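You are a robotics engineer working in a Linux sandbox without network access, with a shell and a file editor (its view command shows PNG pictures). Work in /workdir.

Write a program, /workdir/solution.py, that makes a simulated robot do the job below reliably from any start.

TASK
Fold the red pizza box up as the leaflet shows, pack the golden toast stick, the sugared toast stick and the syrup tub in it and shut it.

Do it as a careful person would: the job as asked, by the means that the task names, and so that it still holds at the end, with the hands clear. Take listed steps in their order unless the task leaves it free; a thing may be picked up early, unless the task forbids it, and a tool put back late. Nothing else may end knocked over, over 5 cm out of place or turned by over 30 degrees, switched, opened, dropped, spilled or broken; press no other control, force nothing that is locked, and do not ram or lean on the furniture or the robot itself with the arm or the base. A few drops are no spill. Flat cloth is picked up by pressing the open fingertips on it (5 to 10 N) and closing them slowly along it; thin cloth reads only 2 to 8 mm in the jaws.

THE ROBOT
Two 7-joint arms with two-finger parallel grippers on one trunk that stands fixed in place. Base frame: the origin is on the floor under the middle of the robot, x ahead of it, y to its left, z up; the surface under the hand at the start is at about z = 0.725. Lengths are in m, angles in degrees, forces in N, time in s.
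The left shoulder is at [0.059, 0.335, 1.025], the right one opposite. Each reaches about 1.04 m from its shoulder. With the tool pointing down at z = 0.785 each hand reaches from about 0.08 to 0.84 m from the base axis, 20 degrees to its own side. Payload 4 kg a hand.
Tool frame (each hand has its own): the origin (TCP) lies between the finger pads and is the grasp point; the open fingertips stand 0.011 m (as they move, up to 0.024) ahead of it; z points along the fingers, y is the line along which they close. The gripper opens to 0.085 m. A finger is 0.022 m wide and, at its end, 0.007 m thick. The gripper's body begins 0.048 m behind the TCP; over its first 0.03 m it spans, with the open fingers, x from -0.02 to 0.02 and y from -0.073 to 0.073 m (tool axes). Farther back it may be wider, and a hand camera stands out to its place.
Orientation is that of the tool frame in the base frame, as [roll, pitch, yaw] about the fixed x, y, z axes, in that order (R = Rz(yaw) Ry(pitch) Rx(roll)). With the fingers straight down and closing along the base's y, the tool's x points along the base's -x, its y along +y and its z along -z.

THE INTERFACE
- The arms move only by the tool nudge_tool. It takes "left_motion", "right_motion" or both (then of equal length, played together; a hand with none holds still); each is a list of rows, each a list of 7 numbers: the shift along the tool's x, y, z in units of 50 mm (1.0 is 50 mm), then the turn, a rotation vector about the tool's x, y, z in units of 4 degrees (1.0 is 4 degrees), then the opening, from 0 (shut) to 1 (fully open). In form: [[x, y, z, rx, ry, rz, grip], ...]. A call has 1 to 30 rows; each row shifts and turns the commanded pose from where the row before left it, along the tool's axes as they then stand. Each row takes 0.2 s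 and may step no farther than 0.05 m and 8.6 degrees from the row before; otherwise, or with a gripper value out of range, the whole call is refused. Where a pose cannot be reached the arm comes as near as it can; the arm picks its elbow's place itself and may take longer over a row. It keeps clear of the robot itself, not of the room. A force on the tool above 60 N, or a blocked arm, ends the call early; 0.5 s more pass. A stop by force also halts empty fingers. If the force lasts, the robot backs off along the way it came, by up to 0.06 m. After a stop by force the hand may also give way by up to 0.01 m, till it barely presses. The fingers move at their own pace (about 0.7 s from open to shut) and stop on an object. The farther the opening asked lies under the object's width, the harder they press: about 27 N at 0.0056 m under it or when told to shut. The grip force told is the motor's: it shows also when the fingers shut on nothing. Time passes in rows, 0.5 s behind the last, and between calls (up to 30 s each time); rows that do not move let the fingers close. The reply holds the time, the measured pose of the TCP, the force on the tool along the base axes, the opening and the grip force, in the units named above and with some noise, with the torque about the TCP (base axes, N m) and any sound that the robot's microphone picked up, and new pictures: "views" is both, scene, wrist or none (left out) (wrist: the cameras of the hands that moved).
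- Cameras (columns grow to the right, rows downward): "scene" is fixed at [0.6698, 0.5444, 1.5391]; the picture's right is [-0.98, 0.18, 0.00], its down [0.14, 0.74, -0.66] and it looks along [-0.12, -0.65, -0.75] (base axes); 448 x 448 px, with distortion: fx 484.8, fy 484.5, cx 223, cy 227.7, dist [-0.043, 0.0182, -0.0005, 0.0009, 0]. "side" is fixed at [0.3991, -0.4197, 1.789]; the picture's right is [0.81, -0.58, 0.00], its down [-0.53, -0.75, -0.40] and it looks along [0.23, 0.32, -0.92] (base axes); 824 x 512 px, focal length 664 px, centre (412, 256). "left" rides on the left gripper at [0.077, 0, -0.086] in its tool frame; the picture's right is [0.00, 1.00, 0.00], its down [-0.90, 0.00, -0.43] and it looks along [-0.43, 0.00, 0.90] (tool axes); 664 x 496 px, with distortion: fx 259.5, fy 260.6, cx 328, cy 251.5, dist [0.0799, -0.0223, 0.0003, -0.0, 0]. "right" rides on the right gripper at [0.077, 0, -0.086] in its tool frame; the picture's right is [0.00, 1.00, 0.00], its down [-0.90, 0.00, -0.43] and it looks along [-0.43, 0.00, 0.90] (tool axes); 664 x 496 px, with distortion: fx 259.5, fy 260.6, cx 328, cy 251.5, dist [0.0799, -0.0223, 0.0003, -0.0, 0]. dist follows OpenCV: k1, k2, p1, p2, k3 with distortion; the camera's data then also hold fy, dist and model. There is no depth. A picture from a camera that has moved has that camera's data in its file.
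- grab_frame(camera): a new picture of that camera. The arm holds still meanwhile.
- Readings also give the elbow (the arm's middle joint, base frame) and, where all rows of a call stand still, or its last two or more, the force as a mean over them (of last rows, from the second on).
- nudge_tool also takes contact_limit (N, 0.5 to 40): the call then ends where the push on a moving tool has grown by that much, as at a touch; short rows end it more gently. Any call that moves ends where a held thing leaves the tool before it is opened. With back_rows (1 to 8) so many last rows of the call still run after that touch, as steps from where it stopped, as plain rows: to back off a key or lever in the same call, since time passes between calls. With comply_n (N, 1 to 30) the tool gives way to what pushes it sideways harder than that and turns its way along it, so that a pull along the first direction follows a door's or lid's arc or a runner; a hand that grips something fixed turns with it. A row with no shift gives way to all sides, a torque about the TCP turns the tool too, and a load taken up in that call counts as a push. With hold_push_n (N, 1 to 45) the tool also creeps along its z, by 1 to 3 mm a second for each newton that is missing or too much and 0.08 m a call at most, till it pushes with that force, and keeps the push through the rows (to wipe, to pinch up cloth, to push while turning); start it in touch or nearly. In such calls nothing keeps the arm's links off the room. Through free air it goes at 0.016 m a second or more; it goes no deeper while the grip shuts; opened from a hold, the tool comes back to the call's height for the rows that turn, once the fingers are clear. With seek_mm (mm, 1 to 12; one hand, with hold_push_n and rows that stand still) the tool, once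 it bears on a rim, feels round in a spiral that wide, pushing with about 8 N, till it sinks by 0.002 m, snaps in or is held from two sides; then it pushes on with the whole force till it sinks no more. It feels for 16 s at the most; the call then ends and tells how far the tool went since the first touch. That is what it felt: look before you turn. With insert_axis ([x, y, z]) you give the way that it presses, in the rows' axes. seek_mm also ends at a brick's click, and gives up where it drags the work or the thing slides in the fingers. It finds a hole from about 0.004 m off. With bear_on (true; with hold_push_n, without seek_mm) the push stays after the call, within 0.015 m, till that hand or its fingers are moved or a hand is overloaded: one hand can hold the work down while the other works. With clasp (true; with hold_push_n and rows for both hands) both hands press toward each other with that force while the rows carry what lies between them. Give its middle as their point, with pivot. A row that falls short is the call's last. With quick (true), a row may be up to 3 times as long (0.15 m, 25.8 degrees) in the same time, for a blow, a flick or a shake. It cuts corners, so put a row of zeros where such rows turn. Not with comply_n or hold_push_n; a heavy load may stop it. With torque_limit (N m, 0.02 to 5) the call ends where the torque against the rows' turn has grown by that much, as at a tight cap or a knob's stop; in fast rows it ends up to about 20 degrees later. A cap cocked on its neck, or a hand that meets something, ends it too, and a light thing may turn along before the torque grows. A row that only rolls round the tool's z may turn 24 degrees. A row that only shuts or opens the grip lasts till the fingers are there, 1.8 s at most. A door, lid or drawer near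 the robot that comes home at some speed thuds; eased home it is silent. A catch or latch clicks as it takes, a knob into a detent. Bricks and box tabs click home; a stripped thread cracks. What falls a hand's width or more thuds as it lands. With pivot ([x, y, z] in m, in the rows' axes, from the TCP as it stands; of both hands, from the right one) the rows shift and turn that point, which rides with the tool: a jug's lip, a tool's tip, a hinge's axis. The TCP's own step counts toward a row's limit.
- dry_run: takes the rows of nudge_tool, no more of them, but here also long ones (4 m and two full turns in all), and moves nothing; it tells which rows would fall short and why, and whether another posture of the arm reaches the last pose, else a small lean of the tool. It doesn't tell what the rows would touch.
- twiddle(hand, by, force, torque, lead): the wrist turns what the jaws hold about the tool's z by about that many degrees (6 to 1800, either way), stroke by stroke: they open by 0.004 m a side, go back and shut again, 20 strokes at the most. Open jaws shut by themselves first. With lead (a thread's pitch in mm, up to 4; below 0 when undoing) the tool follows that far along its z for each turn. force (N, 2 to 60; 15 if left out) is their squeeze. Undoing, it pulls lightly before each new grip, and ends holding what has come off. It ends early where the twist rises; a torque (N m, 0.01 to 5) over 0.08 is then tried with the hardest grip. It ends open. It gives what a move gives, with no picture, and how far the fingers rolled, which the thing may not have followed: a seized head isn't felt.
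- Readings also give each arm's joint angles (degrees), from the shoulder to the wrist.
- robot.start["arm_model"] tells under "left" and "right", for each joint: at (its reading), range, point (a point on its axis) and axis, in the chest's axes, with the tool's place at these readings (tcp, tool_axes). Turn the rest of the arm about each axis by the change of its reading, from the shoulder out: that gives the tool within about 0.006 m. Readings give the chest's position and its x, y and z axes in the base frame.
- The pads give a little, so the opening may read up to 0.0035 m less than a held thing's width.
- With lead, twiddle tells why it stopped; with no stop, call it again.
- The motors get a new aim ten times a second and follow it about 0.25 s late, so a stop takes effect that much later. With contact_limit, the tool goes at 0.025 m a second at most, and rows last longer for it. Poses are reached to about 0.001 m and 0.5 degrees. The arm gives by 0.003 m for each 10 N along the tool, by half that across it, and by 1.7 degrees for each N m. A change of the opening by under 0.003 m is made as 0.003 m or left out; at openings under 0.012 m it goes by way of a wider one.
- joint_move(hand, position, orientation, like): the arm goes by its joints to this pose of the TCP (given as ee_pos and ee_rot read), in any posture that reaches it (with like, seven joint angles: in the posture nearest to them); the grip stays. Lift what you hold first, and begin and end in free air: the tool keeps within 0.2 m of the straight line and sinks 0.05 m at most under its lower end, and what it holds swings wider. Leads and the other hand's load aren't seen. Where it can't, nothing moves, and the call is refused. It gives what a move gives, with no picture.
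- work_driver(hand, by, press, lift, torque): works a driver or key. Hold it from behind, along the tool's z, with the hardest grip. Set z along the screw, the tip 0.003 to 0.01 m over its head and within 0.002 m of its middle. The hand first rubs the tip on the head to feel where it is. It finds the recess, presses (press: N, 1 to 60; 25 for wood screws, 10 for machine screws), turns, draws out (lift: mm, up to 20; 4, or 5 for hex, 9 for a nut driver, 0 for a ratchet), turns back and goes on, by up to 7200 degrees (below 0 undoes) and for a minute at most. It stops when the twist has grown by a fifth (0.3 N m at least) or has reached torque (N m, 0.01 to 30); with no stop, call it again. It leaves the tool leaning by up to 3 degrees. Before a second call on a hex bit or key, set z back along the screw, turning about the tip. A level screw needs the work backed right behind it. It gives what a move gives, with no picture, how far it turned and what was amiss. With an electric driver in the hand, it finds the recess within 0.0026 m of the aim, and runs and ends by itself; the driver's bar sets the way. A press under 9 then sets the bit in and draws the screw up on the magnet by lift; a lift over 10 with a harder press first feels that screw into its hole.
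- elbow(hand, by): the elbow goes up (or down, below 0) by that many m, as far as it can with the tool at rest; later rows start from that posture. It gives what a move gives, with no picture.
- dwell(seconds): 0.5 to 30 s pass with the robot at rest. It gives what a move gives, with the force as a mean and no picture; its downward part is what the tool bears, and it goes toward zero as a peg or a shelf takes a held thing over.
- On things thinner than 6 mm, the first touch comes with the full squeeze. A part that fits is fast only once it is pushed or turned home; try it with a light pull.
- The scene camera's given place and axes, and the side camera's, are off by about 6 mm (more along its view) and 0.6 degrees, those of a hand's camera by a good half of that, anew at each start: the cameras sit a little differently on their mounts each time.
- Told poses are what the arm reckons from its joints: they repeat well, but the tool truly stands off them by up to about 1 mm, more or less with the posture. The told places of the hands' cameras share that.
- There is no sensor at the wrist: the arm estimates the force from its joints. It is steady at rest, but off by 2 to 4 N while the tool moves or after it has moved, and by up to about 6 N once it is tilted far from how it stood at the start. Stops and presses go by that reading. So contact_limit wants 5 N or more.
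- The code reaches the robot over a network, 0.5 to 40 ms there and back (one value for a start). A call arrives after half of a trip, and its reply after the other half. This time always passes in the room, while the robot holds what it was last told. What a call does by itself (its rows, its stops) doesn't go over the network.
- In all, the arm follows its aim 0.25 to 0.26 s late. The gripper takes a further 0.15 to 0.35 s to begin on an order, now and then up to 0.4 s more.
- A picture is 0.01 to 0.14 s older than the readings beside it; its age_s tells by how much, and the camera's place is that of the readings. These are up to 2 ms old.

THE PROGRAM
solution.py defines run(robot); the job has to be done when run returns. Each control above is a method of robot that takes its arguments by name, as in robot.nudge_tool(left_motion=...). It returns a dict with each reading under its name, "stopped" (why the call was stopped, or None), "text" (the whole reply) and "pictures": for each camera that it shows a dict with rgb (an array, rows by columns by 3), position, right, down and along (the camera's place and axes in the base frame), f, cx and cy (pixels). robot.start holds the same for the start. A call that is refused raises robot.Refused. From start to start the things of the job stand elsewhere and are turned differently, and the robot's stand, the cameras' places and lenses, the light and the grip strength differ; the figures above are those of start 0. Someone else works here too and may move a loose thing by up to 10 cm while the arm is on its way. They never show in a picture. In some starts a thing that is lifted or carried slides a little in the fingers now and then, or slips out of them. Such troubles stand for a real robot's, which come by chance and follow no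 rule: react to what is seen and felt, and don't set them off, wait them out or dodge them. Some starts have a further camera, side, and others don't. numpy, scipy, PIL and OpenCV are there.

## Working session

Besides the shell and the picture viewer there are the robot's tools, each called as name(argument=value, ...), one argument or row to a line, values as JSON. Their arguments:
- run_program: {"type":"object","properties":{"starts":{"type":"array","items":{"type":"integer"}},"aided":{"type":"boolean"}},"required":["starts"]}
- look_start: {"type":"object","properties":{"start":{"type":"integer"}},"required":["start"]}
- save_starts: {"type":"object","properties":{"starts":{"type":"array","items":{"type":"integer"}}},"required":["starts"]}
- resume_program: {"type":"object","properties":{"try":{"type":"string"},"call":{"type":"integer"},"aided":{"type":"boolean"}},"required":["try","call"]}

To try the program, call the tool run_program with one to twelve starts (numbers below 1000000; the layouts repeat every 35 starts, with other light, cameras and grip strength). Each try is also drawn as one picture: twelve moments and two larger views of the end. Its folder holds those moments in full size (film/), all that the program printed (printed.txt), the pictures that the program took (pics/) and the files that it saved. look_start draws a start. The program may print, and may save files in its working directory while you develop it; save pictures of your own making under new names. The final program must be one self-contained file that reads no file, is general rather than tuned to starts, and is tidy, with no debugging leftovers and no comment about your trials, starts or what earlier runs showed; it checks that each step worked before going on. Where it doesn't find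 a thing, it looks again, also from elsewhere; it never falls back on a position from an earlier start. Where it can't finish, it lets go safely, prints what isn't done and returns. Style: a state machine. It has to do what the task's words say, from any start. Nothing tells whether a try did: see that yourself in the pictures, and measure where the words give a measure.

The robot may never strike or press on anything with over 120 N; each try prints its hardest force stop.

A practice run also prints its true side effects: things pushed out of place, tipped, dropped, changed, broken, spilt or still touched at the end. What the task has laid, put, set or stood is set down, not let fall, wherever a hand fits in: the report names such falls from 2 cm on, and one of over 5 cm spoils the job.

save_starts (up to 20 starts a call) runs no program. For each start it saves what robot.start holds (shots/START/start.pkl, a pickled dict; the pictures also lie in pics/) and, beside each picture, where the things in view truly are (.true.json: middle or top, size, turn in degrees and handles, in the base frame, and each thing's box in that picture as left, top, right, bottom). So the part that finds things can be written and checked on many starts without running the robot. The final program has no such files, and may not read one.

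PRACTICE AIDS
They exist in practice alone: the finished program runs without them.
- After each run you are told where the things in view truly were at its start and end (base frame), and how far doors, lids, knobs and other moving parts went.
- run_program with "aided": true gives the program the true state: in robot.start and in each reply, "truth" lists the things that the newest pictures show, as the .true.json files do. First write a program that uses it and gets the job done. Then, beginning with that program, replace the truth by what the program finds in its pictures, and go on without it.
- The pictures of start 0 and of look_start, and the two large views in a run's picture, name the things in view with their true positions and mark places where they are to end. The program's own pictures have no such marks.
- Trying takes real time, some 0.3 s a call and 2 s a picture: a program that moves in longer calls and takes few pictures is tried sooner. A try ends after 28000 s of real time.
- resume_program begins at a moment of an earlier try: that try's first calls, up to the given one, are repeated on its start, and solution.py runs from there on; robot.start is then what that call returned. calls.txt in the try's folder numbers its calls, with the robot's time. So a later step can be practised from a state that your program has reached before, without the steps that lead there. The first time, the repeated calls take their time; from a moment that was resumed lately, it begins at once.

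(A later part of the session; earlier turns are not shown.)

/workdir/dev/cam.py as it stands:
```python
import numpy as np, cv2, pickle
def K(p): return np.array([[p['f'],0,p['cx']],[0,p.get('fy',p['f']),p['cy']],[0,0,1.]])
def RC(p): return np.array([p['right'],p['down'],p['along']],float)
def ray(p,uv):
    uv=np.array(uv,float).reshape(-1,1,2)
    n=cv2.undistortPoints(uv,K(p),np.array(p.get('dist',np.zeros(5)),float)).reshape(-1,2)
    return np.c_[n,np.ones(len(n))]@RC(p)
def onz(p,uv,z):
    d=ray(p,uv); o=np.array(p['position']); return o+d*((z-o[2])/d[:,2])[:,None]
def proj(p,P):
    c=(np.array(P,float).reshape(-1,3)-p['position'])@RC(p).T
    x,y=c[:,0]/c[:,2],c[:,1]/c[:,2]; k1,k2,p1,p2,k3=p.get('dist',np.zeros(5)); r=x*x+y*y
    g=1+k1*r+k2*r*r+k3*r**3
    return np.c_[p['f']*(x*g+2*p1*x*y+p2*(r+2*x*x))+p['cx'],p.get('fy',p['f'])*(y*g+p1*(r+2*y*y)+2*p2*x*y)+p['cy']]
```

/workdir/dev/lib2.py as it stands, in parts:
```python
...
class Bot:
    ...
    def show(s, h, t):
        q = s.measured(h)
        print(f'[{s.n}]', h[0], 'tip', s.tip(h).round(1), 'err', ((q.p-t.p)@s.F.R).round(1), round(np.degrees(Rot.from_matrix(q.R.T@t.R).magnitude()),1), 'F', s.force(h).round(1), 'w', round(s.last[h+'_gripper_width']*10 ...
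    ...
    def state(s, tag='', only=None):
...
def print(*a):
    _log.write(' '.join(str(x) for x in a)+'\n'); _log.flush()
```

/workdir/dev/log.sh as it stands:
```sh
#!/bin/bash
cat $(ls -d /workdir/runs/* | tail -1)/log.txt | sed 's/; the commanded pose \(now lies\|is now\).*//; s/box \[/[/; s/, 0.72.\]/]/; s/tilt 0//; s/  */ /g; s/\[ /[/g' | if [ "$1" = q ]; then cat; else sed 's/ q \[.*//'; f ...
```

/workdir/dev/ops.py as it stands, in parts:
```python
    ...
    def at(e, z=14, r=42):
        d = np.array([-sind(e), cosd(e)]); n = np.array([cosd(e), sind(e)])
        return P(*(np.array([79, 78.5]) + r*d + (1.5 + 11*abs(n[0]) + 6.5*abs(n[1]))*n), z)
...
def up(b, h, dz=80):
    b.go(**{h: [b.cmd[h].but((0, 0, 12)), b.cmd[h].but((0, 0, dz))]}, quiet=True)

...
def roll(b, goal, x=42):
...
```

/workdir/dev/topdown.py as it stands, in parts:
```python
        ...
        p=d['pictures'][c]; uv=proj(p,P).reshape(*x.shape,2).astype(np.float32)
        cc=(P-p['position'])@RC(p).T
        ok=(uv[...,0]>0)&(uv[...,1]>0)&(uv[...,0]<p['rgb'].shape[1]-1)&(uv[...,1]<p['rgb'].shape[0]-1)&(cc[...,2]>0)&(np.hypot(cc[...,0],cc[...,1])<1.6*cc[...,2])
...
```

```bash
cd /workdir; dev/log.sh
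```

```text
 [0.505, -0.148] -180.0 WT=90 LS=89 IW=89 LFE=90 FW=89 LBE=85 RFE=90 RS=89 RLW=88 RBE=91 LF=49
[3] l tip [-23.4 -266.1 90.1] err [0.6 -0.1 0.1] 0.1 F [-1.8 -0.4 1.8] w 42.0
[5] l tip [-24. -265.9 11.5] err [-0. 0.1 0.5] 0.2 F [-1.1 -2.2 2. ] w 42.0
golden toast stick 28 w 28.1 f 0.0 [1.1, 2.4, 1.9]
 [0.529, 0.118, 0.743]
 up w 28.1 f 0.1 [1.4, 0.9, -0.9]
golden toast stick 27 w 27.2 f 0.0 [1.9, 2.7, 1.0]
 [0.528, 0.118, 0.743]
 up w 27.2 f 0.0 [2.0, 0.7, 0.2]
golden toast stick 26 w 26.8 f 0.9 [0.8, -0.2, 1.3]
 [0.529, 0.118, 0.752]
 up w 26.8 f 0.5 [1.1, 1.1, 0.1]
golden toast stick 25 w 26.4 f 2.9 [-0.9, 2.1, 1.2]
 [0.529, 0.118, 0.752]
 up w 26.4 f 3.5 [-0.3, 0.7, 1.2]
[23] l tip [-84. -268.3 90.1] err [0. -0.3 0.1] 0.1 F [-1.2 -0.8 0.5] w 42.0
[25] l tip [-84.1 -268.5 11.8] err [-0.1 -0.5 0.8] 0.1 F [-1.8 -1.5 0.8] w 42.0
sugared toast stick 27 w 27.2 f 0.1 [1.7, 1.3, -0.2]
 [0.589, 0.12, 0.743]
 up w 27.2 f 0.1 [0.9, 0.9, -0.6]
sugared toast stick 26 w 26.8 f 0.8 [0.1, 0.3, 2.2]
 [0.588, 0.12, 0.752]
 up w 26.8 f 1.4 [0.7, -0.5, 0.5]
sugared toast stick 24 w 26.0 f 5.0 [1.5, 0.5, 2.1]
 [0.589, 0.119, 0.752]
 up w 26.0 f 4.0 [0.3, -0.3, 0.2]
sugared toast stick 22 w 26.0 f 7.2 [0.1, 0.5, 1.0]
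 [0.588, 0.119, 0.752]
 up w 26.0 f 7.0 [-0.6, 1.3, -1.2]
sugared toast stick 18 w 25.2 f 16.4 [-0.2, 1.3, 0.0]
 [0.588, 0.119, 0.752]
 up w 25.2 f 16.2 [0.7, 1.1, 0.0]
[47] l tip [-149. -270.3 90.8] err [0. -0.3 0.8] 0.1 F [-0.8 -1.7 0.1] w 61.2
[49] l tip [-148.9 -269.5 11.5] err [0.1 0.4 0.5] 0.2 F [-1.3 -2.2 -0.7] w 61.2
syrup tub 47 w 47.2 f 0.1 [1.0, 1.5, -0.2]
 [0.654, 0.122, 0.747]
 up w 47.2 f 0.1 [1.7, 2.1, 0.5]
syrup tub 46 w 46.4 f 0.1 [0.2, 0.4, 0.2]
 [0.654, 0.122, 0.747]
 up w 46.4 f 0.1 [1.4, 0.9, 1.8]
syrup tub 45 w 45.6 f 1.0 [0.4, 1.0, 2.2]
 [0.653, 0.122, 0.756]
 up w 45.6 f 0.8 [0.8, 1.2, 0.8]
syrup tub 44 w 45.6 f 2.1 [2.0, 1.7, 1.8]
 [0.654, 0.122, 0.756]
 up w 45.6 f 1.8 [2.7, 0.5, 0.7]
syrup tub 42 w 45.6 f 5.3 [1.2, 1.1, 2.6]
 [0.654, 0.122, 0.756]
 up w 45.6 f 5.1 [1.4, 0.0, -0.1]
```

```bash
cd /workdir; mkdir -p src; cat > src/a_geom.py <<'E'
"""Fold the red pizza box, pack two toast sticks and a syrup tub in it, and shut it.

Lengths are in mm and angles in degrees. The box's own frame has its origin on the table under the middle
of the base, y toward the lid and z up. Card springs back, so free-standing panels are creased well past
square. One hand pins the card while the other folds; the hand cameras check every step.
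"""
import re

import cv2
import numpy as np
from scipy.spatial.transform import Rotation

HANDS = ('left', 'right')
OTHER = {'left': 'right', 'right': 'left'}
TABLE = 725.0


class Trouble(Exception):
    """A step cannot be carried through."""


# ---------------------------------------------------------------- geometry

def sind(a):
    return np.sin(np.radians(a))


def cosd(a):
    return np.cos(np.radians(a))


def wrap(a, middle=0):
    return (a - middle + 180) % 360 - 180 + middle


def heading(a):
    return np.array([cosd(a), sind(a), 0.0])


def bearing(v):
    return np.degrees(np.arctan2(v[1], v[0]))


def turn(rotvec):
    return Rotation.from_rotvec(np.array(rotvec, float), degrees=True).as_matrix()


def tip_ahead(width):
    """How far the fingertips stand ahead of the TCP at this opening."""
    return np.sqrt(57 ** 2 - (width / 2 - 6) ** 2) - 32.8


class Pose:
    """A hand's TCP, the bearing of its camera side, its lean from the vertical (a rotation vector) and its opening."""

    def __init__(self, p, bearing, lean, width):
        self.p, self.lean = np.array(p, float), np.array(lean, float)
        self.bearing, self.width = float(bearing), float(width)
        self.R = turn(self.lean) @ turn((0, 0, self.bearing)) @ np.diag([1.0, -1.0, -1.0])

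    @classmethod
    def from_axes(cls, p, R, width):
        axis = np.cross(R[:, 2], (0, 0, 1))
        size = np.linalg.norm(axis)
        lean = axis / max(size, 1e-9) * np.degrees(np.arctan2(size, -R[2, 2]))
        return cls(p, bearing(turn(-lean) @ R[:, 0]), lean, width)

    def toward(self, other, t):
        return Pose(self.p + (other.p - self.p) * t, self.bearing + (other.bearing - self.bearing) * t,
                    self.lean + (other.lean - self.lean) * t, other.width)

    def but(self, shift=(0, 0, 0), width=None):
        return Pose(self.p + shift, self.bearing, self.lean, self.width if width is None else width)

    def tip(self, at=(0, 0)):
        return self.p + self.R @ (at[0], at[1], tip_ahead(self.width))


class Frame:
    """A frame that lies on the table."""

    def __init__(self, x, y, yaw):
        self.origin, self.yaw, self.R = np.array([x, y, TABLE]), yaw, turn((0, 0, yaw))

    def out(self, p):
        return self.origin + np.asarray(p, float) @ self.R.T

    def into(self, p):
        return (np.asarray(p, float) - self.origin) @ self.R

    def sub(self, x, y, yaw):
        return Frame(*self.out((x, y, 0))[:2], self.yaw + yaw)

    def pose(self, tip, camera, lean=0, toward=0, width=0, at=(0, 0)):
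        """The pose that puts the fingertips (the point `at` in their plane) on `tip`."""
        pose = Pose((0, 0, 0), camera + self.yaw, lean * heading(toward + self.yaw + 90), width)
        return pose.but(self.out(tip) - pose.tip(at))


ROOM = Frame(0, 0, 0)


E
cat > tmp/t.py <<'E'
import sys; sys.path.insert(0,'dev')
from cam import *
import json,glob
for cam in ('scene','right'):
  rows=[]
  for s in range(35):
    d=pickle.load(open(f'shots/{s}/start.pkl','rb')); T={}
    for f in glob.glob(f'shots/{s}/pics/*.true.json'):
        for t in json.load(open(f))['things']: T[t['name']]=t
    c=np.array(T['red pizza box']['centre']); a=np.radians(T['red pizza box']['yaw']); R=np.array([[np.cos(a),-np.sin(a),0],[np.sin(a),np.cos(a),0],[0,0,1]])
    p=d['pictures'][cam]; out=[]
    for xs in (np.arange(-60,61,10),np.r_[-190:-150:5,150:190:5]):
        G=np.array([(x,y,0) for x in xs for y in range(-150,280,10)])/1000@R.T+c
        uv=proj(p,G).round().astype(int); ok=(uv>=0).all(1)&(uv[:,0]<p['rgb'].shape[1])&(uv[:,1]<p['rgb'].shape[0])
        v=p['rgb'][uv[ok,1],uv[ok,0]].astype(float); v=v[v[:,0]-v[:,2]>30]
        r=(v[:,0]-v[:,1])/(v[:,0]+v[:,1]+10); h=(v[:,0]-v[:,1])/(v[:,0]-v[:,2])
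        out+= list(np.percentile(r,[10,50,90]))+list(np.percentile(h,[10,50,90]))
    rows.append(out)
  rows=np.array(rows); np.set_printoptions(precision=2,suppress=True,linewidth=150); print(cam); print(rows.min(0)); print(np.median(rows,0)); print(rows.max(0))
E
python tmp/t.py
```

```text
scene
[0.29 0.35 0.39 0.89 0.91 0.92 0.04 0.06 0.07 0.23 0.38 0.41]
[0.37 0.4  0.42 0.91 0.94 0.95 0.08 0.1  0.12 0.43 0.46 0.49]
[0.42 0.44 0.46 0.97 1.01 1.02 0.12 0.14 0.17 0.49 0.51 0.76]
right
[0.33 0.37 0.39 0.89 0.9  0.92 0.04 0.07 0.09 0.33 0.39 0.42]
[0.37 0.4  0.42 0.92 0.93 0.95 0.08 0.1  0.12 0.42 0.45 0.48]
[0.43 0.46 0.48 0.95 0.99 1.   0.14 0.16 0.19 0.56 0.57 0.62]
```

```bash
cd /workdir; cat > src/b_card.py <<'E'
# ---------------------------------------------------------------- pictures

class View:
    """One picture and its camera. `mount` corrects the told place and axes, in the camera's own axes."""

    def __init__(self, name, picture, mount=np.zeros(6)):
        self.name, self.mount = name, mount
        self.rgb = np.asarray(picture['rgb'], np.float32)
        self.told_place = np.array(picture['position']) * 1000
        self.told_axes = Rotation.from_matrix([picture[k] for k in ('right', 'down', 'along')]).as_matrix()
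        self.focal = np.array([picture['f'], picture.get('fy', picture['f'])])
        self.centre = np.array([picture['cx'], picture['cy']])
        self.dist = picture.get('dist', np.zeros(5))
        r, g, b = cv2.split(cv2.GaussianBlur(self.rgb, (0, 0), 0.7))
        self.redness = (r + np.minimum(b, g + 12)) / 2 - g
        self.red_share = self.redness / (r + 8)
        self.warmth = r - b

    def camera(self):
        return self.told_place + self.mount[:3] @ self.told_axes, turn(self.mount[3:]) @ self.told_axes

    def project(self, points):
        place, axes = self.camera()
        c = (points - place) @ axes.T
        x, y = np.moveaxis(c[..., :2] / np.maximum(c[..., 2:], 1), -1, 0)
        k1, k2, p1, p2, k3 = self.dist
        rr = np.minimum(x * x + y * y, 2.6)
        k = 1 + rr * (k1 + rr * (k2 + rr * k3))
        bent = np.stack([x * k + 2 * p1 * x * y + p2 * (rr + 2 * x * x),
                         y * k + 2 * p2 * x * y + p1 * (rr + 2 * y * y)], -1)
        return bent * self.focal + self.centre

    def shows(self, pixels, border=3):
        return ((pixels >= border) & (pixels < np.array(self.rgb.shape[1::-1]) - border)).all(-1)

    @staticmethod
    def sample(image, pixels):
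        return cv2.remap(image, np.clip(pixels, -9, 9999).astype(np.float32), None, cv2.INTER_LINEAR)


def table_grid(centre, half, cell, z):
    """Points of a square, level grid; rows run along y and columns along x."""
    steps = np.arange(-round(half / cell), round(half / cell) + 1) * cell
    x, y = np.meshgrid(centre[0] + steps, centre[1] + steps)
    return np.dstack([x, y, np.full_like(x, z, float)])


def spun(image, angle):
    """A grid image turned about its middle, from x toward y."""
    middle = (image.shape[0] - 1) / 2
    return cv2.warpAffine(image, cv2.getRotationMatrix2D((middle, middle), -float(angle), 1), image.shape[:2])


def best_match(evidence, template, angles):
    """The highest correlation of the turned template with the evidence: (score, row, column, angle)."""
    found = []
    for angle in angles:
        score = cv2.filter2D(evidence, -1, spun(template, angle), borderType=cv2.BORDER_CONSTANT)
        row, column = np.unravel_index(score.argmax(), score.shape)
        found.append((score[row, column], row, column, angle))
    return max(found)


# ---------------------------------------------------------------- the card

CARD = 3.0
SIDES = {-1: 'left', 1: 'right'}
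ENDS = {-1: 'front', 1: 'back'}


class Panel:
    """A convex piece of the flat blank. Its outline begins with the two ends of its crease."""

    def __init__(self, parent, outline):
        self.parent = parent
        corners = np.c_[np.array(outline, float), np.zeros(len(outline))]
        runs = np.roll(corners, -1, 0) - corners
        lengths = np.linalg.norm(runs, axis=1)
        normals = np.cross(runs / lengths[:, None], (0, 0, 1))
        normals *= np.sign((corners[0] - corners.mean(0)) @ normals[0])
        self.hinge, self.axis = corners[0] + (0, 0, CARD / 2), np.cross((0, 0, 1), normals[0])
        self.planes = np.r_[[(0, 0, 1), (0, 0, -1)], normals]
        self.offsets = np.r_[CARD, 0, (corners * normals).sum(1)]
        self.red_planes = np.arange(len(self.planes)) < (3 if parent else 99)
        self.edges = np.concatenate([np.full(max(1, int(n / 5)), i) for i, n in enumerate(lengths)])
        shares = np.concatenate([(np.arange(n) + 1) / (n + 1) for n in np.bincount(self.edges)])
        self.rim = corners[self.edges] + shares[:, None] * runs[self.edges]
        self.rim_normals = normals[self.edges]


def cut_blank():
    def strip(parent, y0, x0, y1, x1):
        return Panel(parent, [(-x0, y0), (x0, y0), (x1, y1), (-x1, y1)])

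    panels = {'base': strip(None, -81.5, 76.5, 81.5, 76.5),
              'front wall': strip('base', -81.5, 78.5, -133, 78.5),
              'wall top': strip('front wall', -133, 73.5, -140, 73.5),
              'inner wall': strip('wall top', -140, 73.5, -188, 71.5),
              'back wall': strip('base', 81.5, 77, 133, 77),
              'lid': strip('back wall', 133, 71.5, 286, 71.5),
              'flap': strip('lid', 286, 67, 328, 56)}
    side = np.array([(76.5, -78.5), (76.5, 78.5), (127.5, 78.5), (127.5, -78.5)])
    ear = np.array([(79.5, 78.5), (126.5, 78.5), (126.5, 117), (117, 137), (79.5, 137)])
    wing = np.array([(71.5, 140), (71.5, 279), (115, 263), (115, 187), (106, 169), (96, 155), (85, 145)])
    for s, name in SIDES.items():
        panels[f'{name} side'] = Panel('base', side * (s, 1))
        panels[f'{name} wing'] = Panel('lid', wing * (s, 1))
        for t, end in ENDS.items():
            panels[f'{name} {end} ear'] = Panel(f'{name} side', ear * (s, t))
    for panel in panels.values():
        if panel.parent:
            child = panel.hinge - (0, 0, CARD / 2)
            parent = panels[panel.parent]
            parent.red_planes |= np.abs(parent.planes @ child - parent.offsets) < 0.1
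    return panels


PANELS = cut_blank()


class Card:
    """The box as it is believed to be: `state` holds its x, y and yaw and the fold of each panel."""

    def __init__(self, x, y, yaw):
        self.state = {'x': x, 'y': y, 'yaw': yaw, **dict.fromkeys(PANELS, 0.0)}

    @property
    def frame(self):
        return Frame(self.state['x'], self.state['y'], self.state['yaw'])

    def put(self, frame):
        self.state.update(x=frame.origin[0], y=frame.origin[1], yaw=frame.yaw)

    def placed(self):
        """Each panel's turn and shift, from the flat blank to the room."""
        frame = self.frame
        places = {None: (frame.R, frame.origin)}
        for name, panel in PANELS.items():
            R, shift = places[panel.parent]
            fold = turn(panel.axis * self.state[name])
            places[name] = R @ fold, shift + R @ (panel.hinge - fold @ panel.hinge)
        return places

    def cast(self, eye, targets):
        """For the rays from the eye through the targets (depth 1): the depth of the first hit, and whether it is red."""
        depth, red = np.full(len(targets), np.inf), np.zeros(len(targets), bool)
        places = self.placed()
        for name, panel in PANELS.items():
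            R, shift = places[name]
            rate = (targets - eye) @ R @ panel.planes.T
            t = (panel.offsets - panel.planes @ ((eye - shift) @ R)) / np.where(rate == 0, 1e-9, rate)
            entries = np.where(rate < 0, t, -np.inf)
            enter = entries.max(1)
            hit = (enter < np.where(rate >= 0, t, np.inf).min(1)) & (enter < depth)
            depth[hit], red[hit] = enter[hit], panel.red_planes[entries.argmax(1)[hit]]
        return depth, red

    def borders(self, view):
        """The points at which this view should show a red face end: panel names, places on the blank, normals."""
        eye, places = view.camera()[0], self.placed()
        names, flat, points, normals = [], [], [], []
        for name, panel in PANELS.items():
            R, shift = places[name]
            rim = panel.rim + (0, 0, CARD * (((eye - shift) @ R)[2] > CARD / 2))
            rays = rim @ R.T + shift - eye
            outward = panel.rim_normals @ R.T
            across = np.cross(rays, np.cross(outward, R[:, 2]))
            across *= np.sign((across * outward).sum(1, keepdims=True))
            across /= np.linalg.norm(across, axis=1, keepdims=True) + 1e-9
            names += [name] * len(rim)
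            flat.append(rim), points.append(rays + eye), normals.append(across)
        names, flat, points, normals = np.array(names), np.vstack(flat), np.vstack(points), np.vstack(normals)
        pixel = np.linalg.norm(points - eye, axis=1, keepdims=True) / view.focal[0]
        depth, red = self.cast(eye, np.vstack([points + k * pixel * normals for k in (-0.3, -2.5, 0.7, 2.2)]))
        depth, red = depth.reshape(4, -1), red.reshape(4, -1)
        keep = red[0] & red[1] & ~red[2] & ~red[3] & (depth[0] > 0.985) & view.shows(view.project(points))
        return names[keep], flat[keep], normals[keep]

    def locate(self, names, flat):
        points, places = np.zeros_like(flat), self.placed()
        for name in set(names):
            points[names == name] = flat[names == name] @ places[name][0].T + places[name][1]
        return points

    def observe(self, view, reach):
        """Seek each border within `reach` pixels of where it should be."""
        names, flat, normals = self.borders(view)
        if not len(names):
            return None
        points = self.locate(names, flat)
        pixels = view.project(points)
        along = view.project(points + np.cross(points - view.camera()[0], normals) / 300) - pixels
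        across = along[:, ::-1] * (1, -1) / np.linalg.norm(along, axis=1, keepdims=True)
        across *= np.sign((across * (view.project(points + normals) - pixels)).sum(1, keepdims=True))
        steps = np.arange(-reach - 3, reach + 3.1, 0.5)
        lines = pixels[:, None] + steps[None, :, None] * across[:, None]
        redness, share = view.sample(view.redness, lines), view.sample(view.red_share, lines)
        inner, outer = slice(0, -12), slice(12, None)
        fall = np.maximum(redness[:, 4:-8] - redness[:, 8:-4], 0)
        real = (share[:, inner] > 0.15) & (redness[:, 9:-3] < 0.62 * redness[:, inner]) & view.shows(lines[:, outer], 0)
        offsets = steps[6:-6]
        best = (fall * real * np.exp(-(offsets / (reach + 1)) ** 2)).argmax(1)
        near = np.abs(offsets - offsets[best][:, None]) <= 1.01
        weight = near * fall ** 2 + 1e-9
        offset = (weight * offsets).sum(1) / weight.sum(1)
        hidden = view.sample(view.warmth, lines[:, [len(steps) // 2 - 5, len(steps) // 2 + 6]]).min(1) < 9
        return {'names': names, 'flat': flat, 'across': across, 'seen': pixels + offset[:, None] * across,
                'found': real[np.arange(len(best)), best], 'offset': offset, 'hidden': hidden}

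    def fit(self, views, folds=(), mounts=(), reaches=(20, 12, 7, 4, 3, 2)):
        """Fit the box's place, the named folds and the given camera mounts to the red borders in the views."""
        slots = [(self.state, key, 30) for key in ('x', 'y', 'yaw', *folds)]
        slots += [(mount, i, 4 if i < 3 else 0.4) for mount in mounts for i in range(6)]
        prior = np.array([store[key] if store is self.state else 0 for store, key, _ in slots])
        stiffness = 1 / np.array([spread for _, _, spread in slots]) ** 2
        for reach in reaches:
            sightings = [(view, seen) for view in views if (seen := self.observe(view, reach))]
            if not sightings:
                return

            def misses():
                return np.concatenate([((s['seen'] - view.project(self.locate(s['names'], s['flat']))) * s['across'])
                                       .sum(1)[s['found']] for view, s in sightings])

            miss, slopes = misses(), []
            for store, key, _ in slots:
                store[key] += 0.05
                slopes.append((miss - misses()) / 0.05)
                store[key] -= 0.05
            slopes, step = np.array(slopes).T, np.zeros(len(slots))
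            pull = stiffness * (prior - [store[key] for store, key, _ in slots])
            for scale in (0.6, 0.4, 0.25, 0.25):
                weighted = slopes.T / (1 + ((miss - slopes @ step) / (scale * reach)) ** 2) ** 2
                step = np.linalg.solve(weighted @ slopes + np.diag(stiffness), weighted @ miss + pull)
            for (store, key, _), change in zip(slots, step):
                store[key] += change

    def agreement(self, view, panels=None, reach=2):
        """How many borders (of these panels) the view bears out, and how many it should show."""
        seen = self.observe(view, reach)
        if seen is None:
            return 0, 0
        chosen = np.isin(seen['names'], panels or list(PANELS))
        return (chosen & seen['found']).sum(), (chosen & (seen['found'] | ~seen['hidden'])).sum()

    def search(self, views, centre, half, turns):
        """Match the box's outline, as folded, anywhere near `centre` and at any of these yaws."""
        cell, frame = 5, self.frame
        grid = table_grid(centre, half + 340, cell, TABLE + CARD)
        evidence = np.zeros(grid.shape[:2], np.float32)
        for view in views:
            pixels = view.project(grid)
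            warm = view.shows(pixels) & (view.sample(view.warmth, pixels) > 20)
            evidence += warm * np.clip((view.sample(view.red_share, pixels) - 0.13) / 0.08, -1, 1)
        own = frame.out(table_grid((0, 0), 360, cell, CARD))
        red = np.isfinite(self.cast(views[0].camera()[0], own.reshape(-1, 3))[0]).reshape(own.shape[:2]).astype(np.float32)
        template = 2 * red - cv2.dilate(red, np.ones((11, 11)))
        score, row, column, yaw = best_match(evidence, template, turns)
        self.state.update(x=grid[row, column, 0], y=grid[row, column, 1], yaw=float(yaw))
        return score / red.sum()


E
cat > dev/off.py <<'E'
import sys,glob,json,pickle,time,os
src=''.join(open(f).read() for f in sorted(glob.glob('/workdir/src/*.py')))
exec(compile(src,'solution','exec'))
np.set_printoptions(precision=2,suppress=True,linewidth=170)
def truth(s):
    T={}
    for f in glob.glob(f'/workdir/shots/{s}/pics/*.true.json'):
        for t in json.load(open(f))['things']: T[t['name']]=t
    return T
def shot(s): return pickle.load(open(f'/workdir/shots/{s}/start.pkl','rb'))
def pic(path):
    p=json.load(open(path+'.json')); p['rgb']=cv2.imread(path+'.png')[...,::-1]; return p
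def draw(card,view,k=2,reach=2):
    im=cv2.resize(view.rgb[...,::-1].astype(np.uint8),None,fx=k,fy=k,interpolation=cv2.INTER_CUBIC)
    s=card.observe(view,reach)
    if s:
        px=view.project(card.locate(s['names'],s['flat']))
        for p,f,h in zip(px,s['found'],s['hidden']):
            cv2.circle(im,tuple(((p+.5)*k*16-8).astype(int)),int(12*k),(0,255,0) if f else (255,255,0) if h else (255,0,0),-1,cv2.LINE_AA,4)
    return im
E
cat > tmp/t.py <<'E'
exec(open('/workdir/dev/off.py').read())
ims=[]
for s in range(35):
    d=shot(s); t=truth(s)['red pizza box']; t0=time.time()
    mounts={c:np.zeros(6) for c in ('scene','left','right')}
    V=[View(c,d['pictures'][c],mounts[c]) for c in mounts]
    card=Card(600,-150,0); sc=card.search(V,(600,-150),250,range(0,360,4)); t1=time.time()
    e=lambda: np.array([card.state['x']-t['centre'][0]*1000,card.state['y']-t['centre'][1]*1000,wrap(card.state['yaw']-t['yaw'])])
    e0=e(); card.fit(V[2:],mounts=[mounts['right']])
    print(s,round(sc,2),e0,e(),mounts['right'],[int(x) for x in card.agreement(V[2])],round(t1-t0,1),round(time.time()-t1,1))
    if s<6: ims.append(draw(card,V[2],1))
cv2.imwrite('tmp/a.jpg',np.vstack([np.hstack(ims[:3]),np.hstack(ims[3:])]),[1,95])
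E
python tmp/t.py
```

```text
0 2.9 [-5.  6.  2.] [-2.06  4.38  0.08] [ 0.03  0.43 -1.02  0.1   0.23  0.11] [266, 275] 0.4 0.1
1 3.13 [ 11. -12.  -2.] [ 3.51 -4.6   0.69] [-0.13 -0.76  1.91  0.17 -0.18 -0.09] [244, 245] 0.4 0.1
2 3.04 [-2.  1.  1.] [ 0.36 -0.76  0.46] [ 0.03  1.7  -3.66  0.63  0.03  0.01] [281, 293] 0.4 0.1
3 2.93 [6. 3. 0.] [3.   0.5  0.17] [ 0.04  1.46 -2.94  0.3  -0.21 -0.1 ] [210, 212] 0.3 0.1
4 3.26 [ 0.  1. -1.] [0.28 2.6  0.45] [-0.03  0.84 -1.77 -0.19 -0.09 -0.04] [286, 299] 0.3 0.1
5 2.27 [ 5.  1. -1.] [-3.46  1.09  0.35] [ 0.   -1.57  3.65  0.14  0.06  0.02] [203, 215] 0.4 0.1
6 3.04 [-2. -1. -2.] [0.34 2.67 0.08] [-0.06  2.47 -5.29  0.24 -0.13 -0.06] [226, 238] 0.4 0.1
7 3.22 [0. 5. 1.] [ 5.82 -0.67  0.1 ] [ 0.1   0.85 -2.03  0.46  0.2   0.1 ] [297, 297] 0.3 0.1
8 3.23 [2. 4. 0.] [-3.29 -0.56  0.46] [ 0.08 -3.02  6.5   0.2  -0.01 -0.  ] [285, 285] 0.3 0.1
9 3.57 [-3. -1.  1.] [ 3.01  4.07 -0.02] [-0.09 -3.03  6.09  0.23 -0.02 -0.01] [287, 293] 0.3 0.1
10 3.25 [ 2.  8. -2.] [ 3.18 -0.41 -0.23] [ 0.15  0.99 -2.12 -0.15 -0.19 -0.09] [274, 277] 0.3 0.1
11 3.07 [ 3.  2. -2.] [ 1.33  2.18 -0.51] [-0.01 -1.78  3.81  0.36  0.18  0.08] [290, 291] 0.3 0.1
12 2.9 [-8.  0.  1.] [-1.2   0.2   0.12] [-0.01 -2.42  4.78  0.27 -0.24 -0.12] [284, 296] 0.3 0.1
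13 2.95 [0. 0. 3.] [-1.08  0.96  0.77] [-0.02  0.07 -0.1   0.17 -0.09 -0.04] [259, 281] 0.4 0.1
14 2.82 [-4.  0.  0.] [-6.45  0.57 -0.  ] [-0.01 -1.42  3.07  0.48 -0.52 -0.25] [255, 267] 0.4 0.1
15 2.95 [-3.  0.  1.] [-1.09 -1.12 -0.51] [ 0.02 -2.73  5.64  0.21 -0.1  -0.05] [274, 289] 0.3 0.1
16 3.25 [1. 4. 0.] [-2.18  2.27 -0.09] [ 0.02 -3.08  6.63 -0.1   0.2   0.09] [297, 298] 0.3 0.1
17 3.3 [-4. -3. -2.] [1.91 2.23 0.15] [-0.09  0.7  -1.71 -0.   -0.03 -0.02] [262, 264] 0.3 0.1
18 3.16 [1. 3. 0.] [1.96 1.44 0.3 ] [ 0.03  0.59 -1.27  0.21 -0.    0.  ] [277, 278] 0.3 0.1
19 3.35 [-4.  0.  0.] [ 4.99 -1.72 -0.52] [ 0.04  0.72 -1.87  0.57  0.14  0.07] [296, 297] 0.3 0.1
20 2.89 [0. 4. 0.] [1.91 0.83 0.17] [ 0.06 -0.23  0.4  -0.04  0.04  0.02] [236, 241] 0.3 0.1
21 2.78 [1. 2. 2.] [-2.7   2.01  0.37] [-0.   -0.96  2.16 -0.15  0.03  0.01] [210, 211] 0.3 0.1
22 2.83 [-6. -8.  2.] [-0.31 -1.36  0.21] [-0.12 -0.91  1.67  0.33 -0.01 -0.01] [272, 273] 0.3 0.1
23 2.95 [-2. -3. -1.] [-2.72  0.43 -0.64] [-0.05 -1.52  3.21  0.06 -0.33 -0.16] [250, 282] 0.3 0.1
24 2.9 [-5.  0.  1.] [ 2.36 -2.25  0.3 ] [ 0.04  1.52 -3.47  0.03 -0.12 -0.05] [191, 202] 0.3 0.1
25 3.11 [6. 2. 1.] [ 4.08 -0.36 -0.49] [ 0.04  1.15 -2.33  0.1  -0.2  -0.1 ] [206, 214] 0.3 0.1
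26 2.89 [ 2. -6.  1.] [ 5.31  1.28 -0.38] [-0.13  1.09 -2.43  0.22 -0.56 -0.27] [297, 299] 0.3 0.1
27 2.92 [ 3. -5. -1.] [-4.61  0.94  0.18] [-0.11 -1.87  4.24 -0.04  0.11  0.05] [215, 217] 0.3 0.1
28 2.98 [-5.  2.  1.] [1.97 2.96 0.01] [-0.02  0.75 -1.87  0.3  -0.42 -0.2 ] [253, 286] 0.3 0.1
29 2.93 [2. 6. 2.] [ 3.44 -2.52 -0.11] [ 0.15  0.64 -1.39  0.   -0.07 -0.03] [282, 291] 0.3 0.1
30 3.14 [ 1. -2.  1.] [-2.52 -0.01 -0.48] [-0.04 -1.63  3.55 -0.2  -0.21 -0.1 ] [283, 297] 0.3 0.1
31 3.15 [ 4. -4. -1.] [ 0.22 -0.12 -0.16] [-0.07 -3.35  7.16  0.32 -0.15 -0.08] [271, 278] 0.4 0.1
32 2.99 [ 0. -1. -2.] [ 4.29 -5.51  0.06] [ 0.08  0.43 -1.08  0.3  -0.28 -0.13] [263, 265] 0.4 0.1
33 3.01 [-1. -1. -1.] [4.66 2.78 0.39] [-0.06 -0.85  1.55  0.41 -0.37 -0.18] [297, 298] 0.4 0.1
34 2.59 [ 0. -2.  1.] [ 0.88 -0.84 -0.02] [-0.02 -0.21  0.41  0.03 -0.01 -0.  ] [185, 187] 0.4 0.1
```

```bash
cd /workdir; cat > tmp/t.py <<'E'
exec(open('/workdir/dev/off.py').read())
import collections
R=collections.defaultdict(list)
for s in range(35):
    d=shot(s); t=truth(s)['red pizza box']
    m=np.zeros(6); V=View('right',d['pictures']['right'],m)
    card=Card(t['centre'][0]*1000,t['centre'][1]*1000,t['yaw']); card.fit([V],mounts=[m])
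    o=card.observe(V,4); names,flat,normals=card.borders(V); P=card.locate(names,flat)
    for n,f,off,fo,ac,p in zip(o['names'],o['flat'],o['offset'],o['found'],o['across'],P):
        if not fo: continue
        pn=PANELS[n]; i=np.linalg.norm(pn.rim[:,:2]-f[:2],axis=1).argmin()
        N=card.frame.R@pn.rim_normals[i]; k=(V.project(p+N)-V.project(p))@ac
        e=np.where(pn.edges==pn.edges[i])[0]; half=int((i-e[0])*2>=len(e))
        facing=(V.camera()[0]-p)@N>0
        R[(n,int(pn.edges[i]),half)].append((off/k,facing))
for k in sorted(R):
    v=np.array(R[k]); pn=PANELS[k[0]]; e=pn.rim[pn.edges==k[1]]
    print(k[0],k[1:],e[0 if k[2]==0 else -1,:2].round(),len(v),np.round([np.median(v[v[:,1]==f,0]) if (v[:,1]==f).any() else np.nan for f in (0,1)],1))
E
python tmp/t.py
```

```text
back wall (2, 0) [ 72. 133.] 1 [0.7 nan]
back wall (2, 1) [-72. 133.] 23 [0.8 0.6]
flap (1, 0) [ 66. 291.] 96 [0.  0.1]
flap (1, 1) [ 57. 323.] 95 [-0.  -0.1]
flap (2, 0) [ 51. 328.] 239 [0.1 nan]
flap (2, 1) [-51. 328.] 227 [0.2 nan]
flap (3, 0) [-57. 323.] 76 [-0.4  nan]
flap (3, 1) [-66. 291.] 81 [-0.1  nan]
front wall (2, 0) [  74. -133.] 13 [-0. nan]
front wall (2, 1) [ -74. -133.] 25 [0.1 nan]
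inner wall (1, 0) [  73. -145.] 165 [-0.1  0.1]
inner wall (1, 1) [  72. -183.] 127 [-0.7 -0.1]
inner wall (2, 0) [  67. -188.] 454 [0.1 nan]
inner wall (2, 1) [ -67. -188.] 438 [1.1 nan]
inner wall (3, 0) [ -72. -183.] 154 [-0.2 -0.1]
inner wall (3, 1) [ -73. -145.] 125 [-0.  0.]
left back ear (1, 0) [-126.   83.] 138 [-1.  -0.7]
left back ear (1, 1) [-126.  112.] 102 [-0.9 -0.6]
left back ear (2, 0) [-125.  121.] 68 [-0.9 -0.6]
left back ear (2, 1) [-119.  133.] 68 [-1.  -0.9]
left back ear (3, 0) [-112.  137.] 137 [ 0.1 -0.1]
left back ear (3, 1) [-84. 137.] 105 [ 0.1 -0. ]
left front ear (1, 0) [-126.  -83.] 136 [-0.8 -0.7]
left front ear (1, 1) [-126. -112.] 100 [-0.7 -0.7]
left front ear (2, 0) [-125. -121.] 62 [-0.2  nan]
left front ear (2, 1) [-119. -133.] 63 [-0.7  nan]
left front ear (3, 0) [-112. -137.] 128 [0.7 nan]
left front ear (3, 1) [ -84. -137.] 96 [0.6 nan]
left side (2, 0) [-128.   74.] 559 [0.  0.1]
left side (2, 1) [-128.  -74.] 513 [0. 0.]
left wing (1, 0) [-76. 277.] 114 [0.1 nan]
left wing (1, 1) [-111.  265.] 88 [-0. nan]
left wing (2, 0) [-115.  258.] 194 [-0.1  nan]
left wing (2, 1) [-115.  192.] 197 [-0.1  0. ]
left wing (3, 0) [-113.  183.] 61 [-0.1  0.1]
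left wing (3, 1) [-108.  173.] 63 [-0.1  0. ]
left wing (4, 0) [-104.  166.] 66 [-0.   0.1]
left wing (4, 1) [-98. 158.] 33 [0.1 0.5]
left wing (5, 0) [-92. 152.] 34 [0.6 0.8]
left wing (5, 1) [-89. 148.] 34 [0.9 0.9]
left wing (6, 0) [-80. 143.] 34 [0.8 1.1]
left wing (6, 1) [-76. 142.] 34 [0.7 0.9]
lid (1, 0) [ 72. 138.] 28 [0.7 1.5]
lid (1, 1) [ 72. 281.] 23 [1.2 1.6]
lid (2, 0) [ 67. 286.] 2 [0.5 nan]
lid (2, 1) [-67. 286.] 16 [0.7 nan]
lid (3, 0) [-72. 281.] 20 [0.8 nan]
lid (3, 1) [-72. 138.] 35 [0.3 1.7]
right back ear (1, 0) [126.  83.] 140 [-0.7 -0.7]
right back ear (1, 1) [126. 112.] 105 [-0.7 -0.8]
right back ear (2, 0) [125. 121.] 70 [-0.6 -0.7]
right back ear (2, 1) [119. 133.] 67 [-0.7 -0.8]
right back ear (3, 0) [112. 137.] 134 [0.4 0.1]
right back ear (3, 1) [ 84. 137.] 103 [0.3 0.1]
right front ear (1, 0) [126. -83.] 132 [-0.8 -0.6]
right front ear (1, 1) [ 126. -112.] 100 [-0.8 -0.7]
right front ear (2, 0) [ 125. -121.] 68 [-0.7 -0.7]
right front ear (2, 1) [ 119. -133.] 68 [-0.8 -0.7]
right front ear (3, 0) [ 112. -137.] 133 [0.1 nan]
right front ear (3, 1) [  84. -137.] 101 [0.1 nan]
right side (2, 0) [128.  74.] 560 [0. 0.]
right side (2, 1) [128. -74.] 523 [0.  0.1]
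right wing (1, 0) [ 76. 277.] 128 [0.1 nan]
right wing (1, 1) [111. 265.] 104 [-0.1  nan]
right wing (2, 0) [115. 258.] 221 [-0. -0.]
right wing (2, 1) [115. 192.] 216 [-0. -0.]
right wing (3, 0) [113. 183.] 64 [-0. -0.]
right wing (3, 1) [108. 173.] 64 [-0. -0.]
right wing (4, 0) [104. 166.] 66 [-0.   0.1]
right wing (4, 1) [ 98. 158.] 33 [0.1 0.5]
right wing (5, 0) [ 92. 152.] 33 [0.6 0.7]
right wing (5, 1) [ 89. 148.] 33 [0.7 0.8]
right wing (6, 0) [ 80. 143.] 34 [1.1 0.8]
right wing (6, 1) [ 76. 142.] 34 [0.9 0.8]
wall top (1, 0) [  74. -136.] 34 [-0.   0.4]
wall top (3, 0) [ -74. -136.] 32 [-0.1  0.4]
```

View /workdir/tmp/a.jpg

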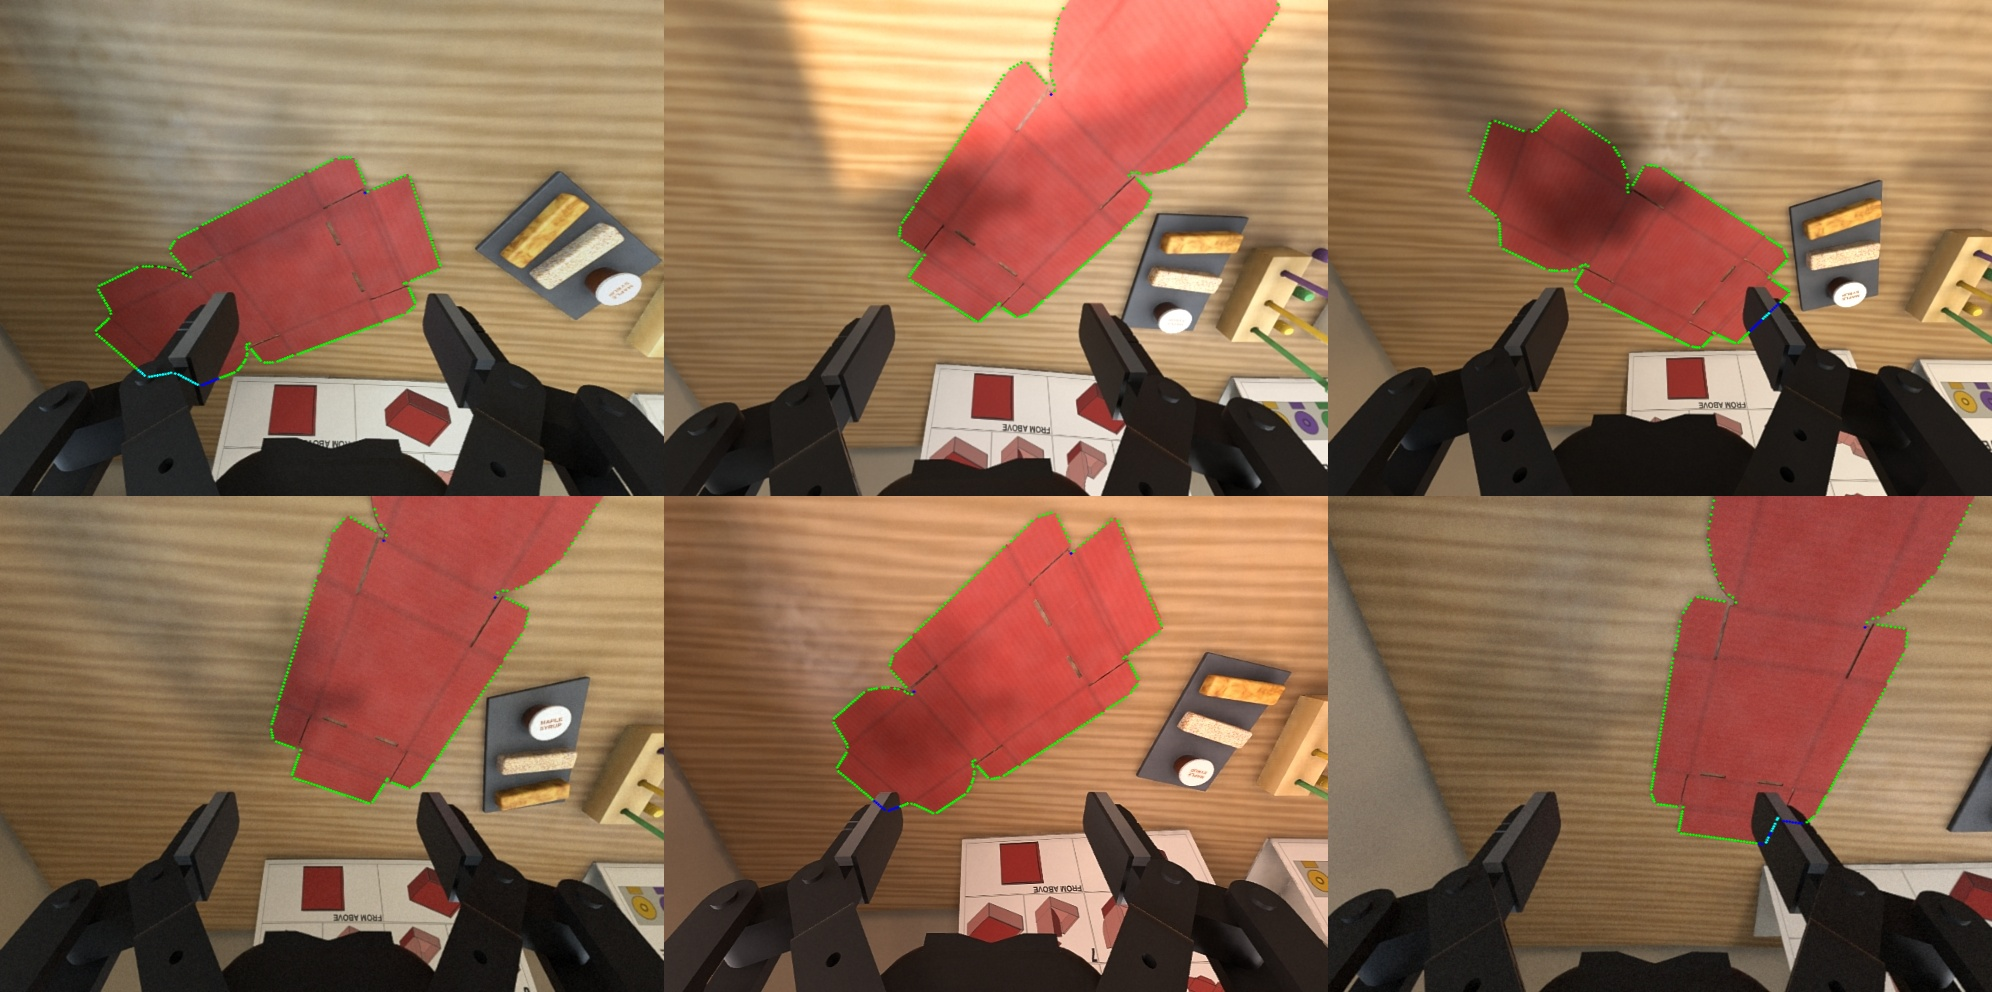

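```bash
cd /workdir; grep -h '!!' runs/*/log.txt runs/*/printed.txt 2>/dev/null | sed 's/[0-9][0-9.]*/N/g' | sort | uniq -c | sort -rn | cut -c1-520 | head -30; cat dev/ops.py | grep -n "def nudge" ; grep -n -A8 "def nudge" dev/*.py | head -30; python - <<'E'
import pickle
d=pickle.load(open('/workdir/shots/0/start.pkl','rb')); print(d.keys()); print(d['arm_model']['left']['range'], d['arm_model']['right']['range']); print(d['text'][:1500])
E
```

```text
     14    !! ['hardest press of base, trunk or arm so far: N N', 'stops so far: N']
     13    !! ["stopped in row N (right hand): the force on the tool changed by as much as was asked; the commanded pose now lies on the row's line, as far along as the tool got"]
      8    !! ['the right upper arm leant on something, up to N N']
      6    !! ['right hand out of reach, approached as far as the arm can: row N (row N: joint N at its end (N is at the shoulder); short by N m and N degrees)', 'the right upper arm leant on something, up to N N', 'stopped in row N (right hand): the arm was blocked (upper arm on something outside); the commanded pose is now the measured one']
      5    !! ['right hand out of reach, approached as far as the arm can: row N (row N: joint N at its end (N is at the shoulder); short by N m and N degrees)', 'the right upper arm leant on something, up to N N']
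      4    !! ['stopped in row N (left hand): the held thing left the tool; the commanded pose is now the measured one']
      4    !! ['hardest press of base, trunk or arm so far: N N', 'stops so far: N', "stopped in row N (right hand): the force on the tool changed by as much as was asked; the commanded pose now lies on the row's line, as far along as the tool got"]
      3    !! ['the right upper arm leant on something, up to N N', 'stopped in row N (right hand): the arm was blocked (upper arm on something outside); the commanded pose is now the measured one']
      3    !! ['stopped in row N (right hand): the force on the tool passed its limit at N N (the readings are from after the stop); the commanded pose is now the measured one']
      3    !! ['heard: click, click']
      2    !! ['stopped in row N (left hand): the arm was blocked; the commanded pose is now the measured one']
      2    !! ['left hand out of reach, approached as far as the arm can: row N (row N: joint N at its end (N is at the shoulder); short by N m and N degrees)']
      1    !! ['the right upper arm leant on something, up to N N', 'hardest press of base, trunk or arm so far: N N', 'stops so far: N']
      1    !! ['the right upper arm leant on something, up to N N', 'hardest press of base, trunk or arm so far: N N', 'stops so far: N', 'stopped in row N (right hand): the arm was blocked (upper arm on something outside); the commanded pose is now the measured one']
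      1    !! ['the right forearm leant on something, up to N N']
      1    !! ['stopped in row N (right hand): the held thing left the tool; the commanded pose is now the measured one']
      1    !! ['stopped in row N (left hand): the force on the tool passed its limit at N N (the readings are from after the stop); the commanded pose is now the measured one']
      1    !! ['right hand out of reach, approached as far as the arm can: row N (row N: joint N at its end (N is at the shoulder); short by N m and N degrees)']
      1    !! ['right hand out of reach, approached as far as the arm can: row N (row N: joint N at its end (N is at the shoulder); short by N m and N degrees)', 'the right upper arm leant on something, up to N N', 'stopped in row N (right hand): the arm was blocked; the commanded pose is now the measured one']
      1    !! ['right hand out of reach, approached as far as the arm can: row N (row N: joint N at its end (N is at the shoulder); short by N m and N degrees)', 'the right upper arm leant on something, up to N N', 'hardest press of base, trunk or arm so far: N N', 'stops so far: N', 'stopped in row N (right hand): the arm was blocked (upper arm on something outside); the commanded pose is now the measured one']
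      1    !! ['left hand out of reach, approached as far as the arm can: row N (row N: joint N, N at its end (N is at the shoulder); short by N m and N degrees)', 'hardest press of base, trunk or arm so far: N N', 'stops so far: N']
      1    !! ['left hand out of reach, approached as far as the arm can: row N (row N: joint N at its end (N is at the shoulder); short by N m and N degrees)', 'hardest press of base, trunk or arm so far: N N', 'stops so far: N']
      1    !! ["stopped in row N (left hand): the force on the tool changed by as much as was asked; the commanded pose now lies on the row's line, as far along as the tool got"]
dict_keys(['stopped', 'text', 't', 'left_ee_pos', 'left_ee_rot', 'left_force', 'left_ft_torque', 'left_gripper_width', 'left_finger_force', 'left_joint angles', 'left_elbow', 'right_ee_pos', 'right_ee_rot', 'right_force', 'right_ft_torque', 'right_gripper_width', 'right_finger_force', 'right_joint angles', 'right_elbow', 'chest position', 'chest axes', 'pictures', 'arm_model'])
[[-175.0, 175.0], [-126.0, 126.0], [-175.0, 175.0], [2.0, 145.0], [-175.0, 175.0], [-117.0, 117.0], [-175.0, 175.0]] [[-175.0, 175.0], [-126.0, 126.0], [-175.0, 175.0], [2.0, 145.0], [-175.0, 175.0], [-117.0, 117.0], [-175.0, 175.0]]
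t: 0.0
left_ee_pos: [0.4853, 0.2446, 1.0475]
left_ee_rot: [180.0, 0.0, -180.0]
left_force: [0.0, 0.0, 0.0]
left_ft_torque: [0.0, 0.0, 0.0]
left_gripper_width: 0.0853
left_finger_force: 0.1
left_joint angles: [-6.0, 19.5, -24.3, 84.4, 8.1, 77.9, 161.2]
left_elbow: [0.1958, 0.3498, 1.422]
right_ee_pos: [0.5145, -0.1754, 0.9658]
right_ee_rot: [179.9, 0.1, 180.0]
right_force: [0.0, 0.0, 0.0]
right_ft_torque: [0.0, 0.0, 0.0]
right_gripper_width: 0.0853
right_finger_force: 0.1
right_joint angles: [-8.5, 34.2, -45.1, 85.2, 25.0, 70.8, 140.1]
right_elbow: [0.2891, -0.372, 1.375]
chest position: [-0.0001, -0.0, 1.0248]
chest axes: [[1.0, 0.0, 0.0], [0.0, 1.0, 0.0], [0.0, 0.0, 1.0]]
```

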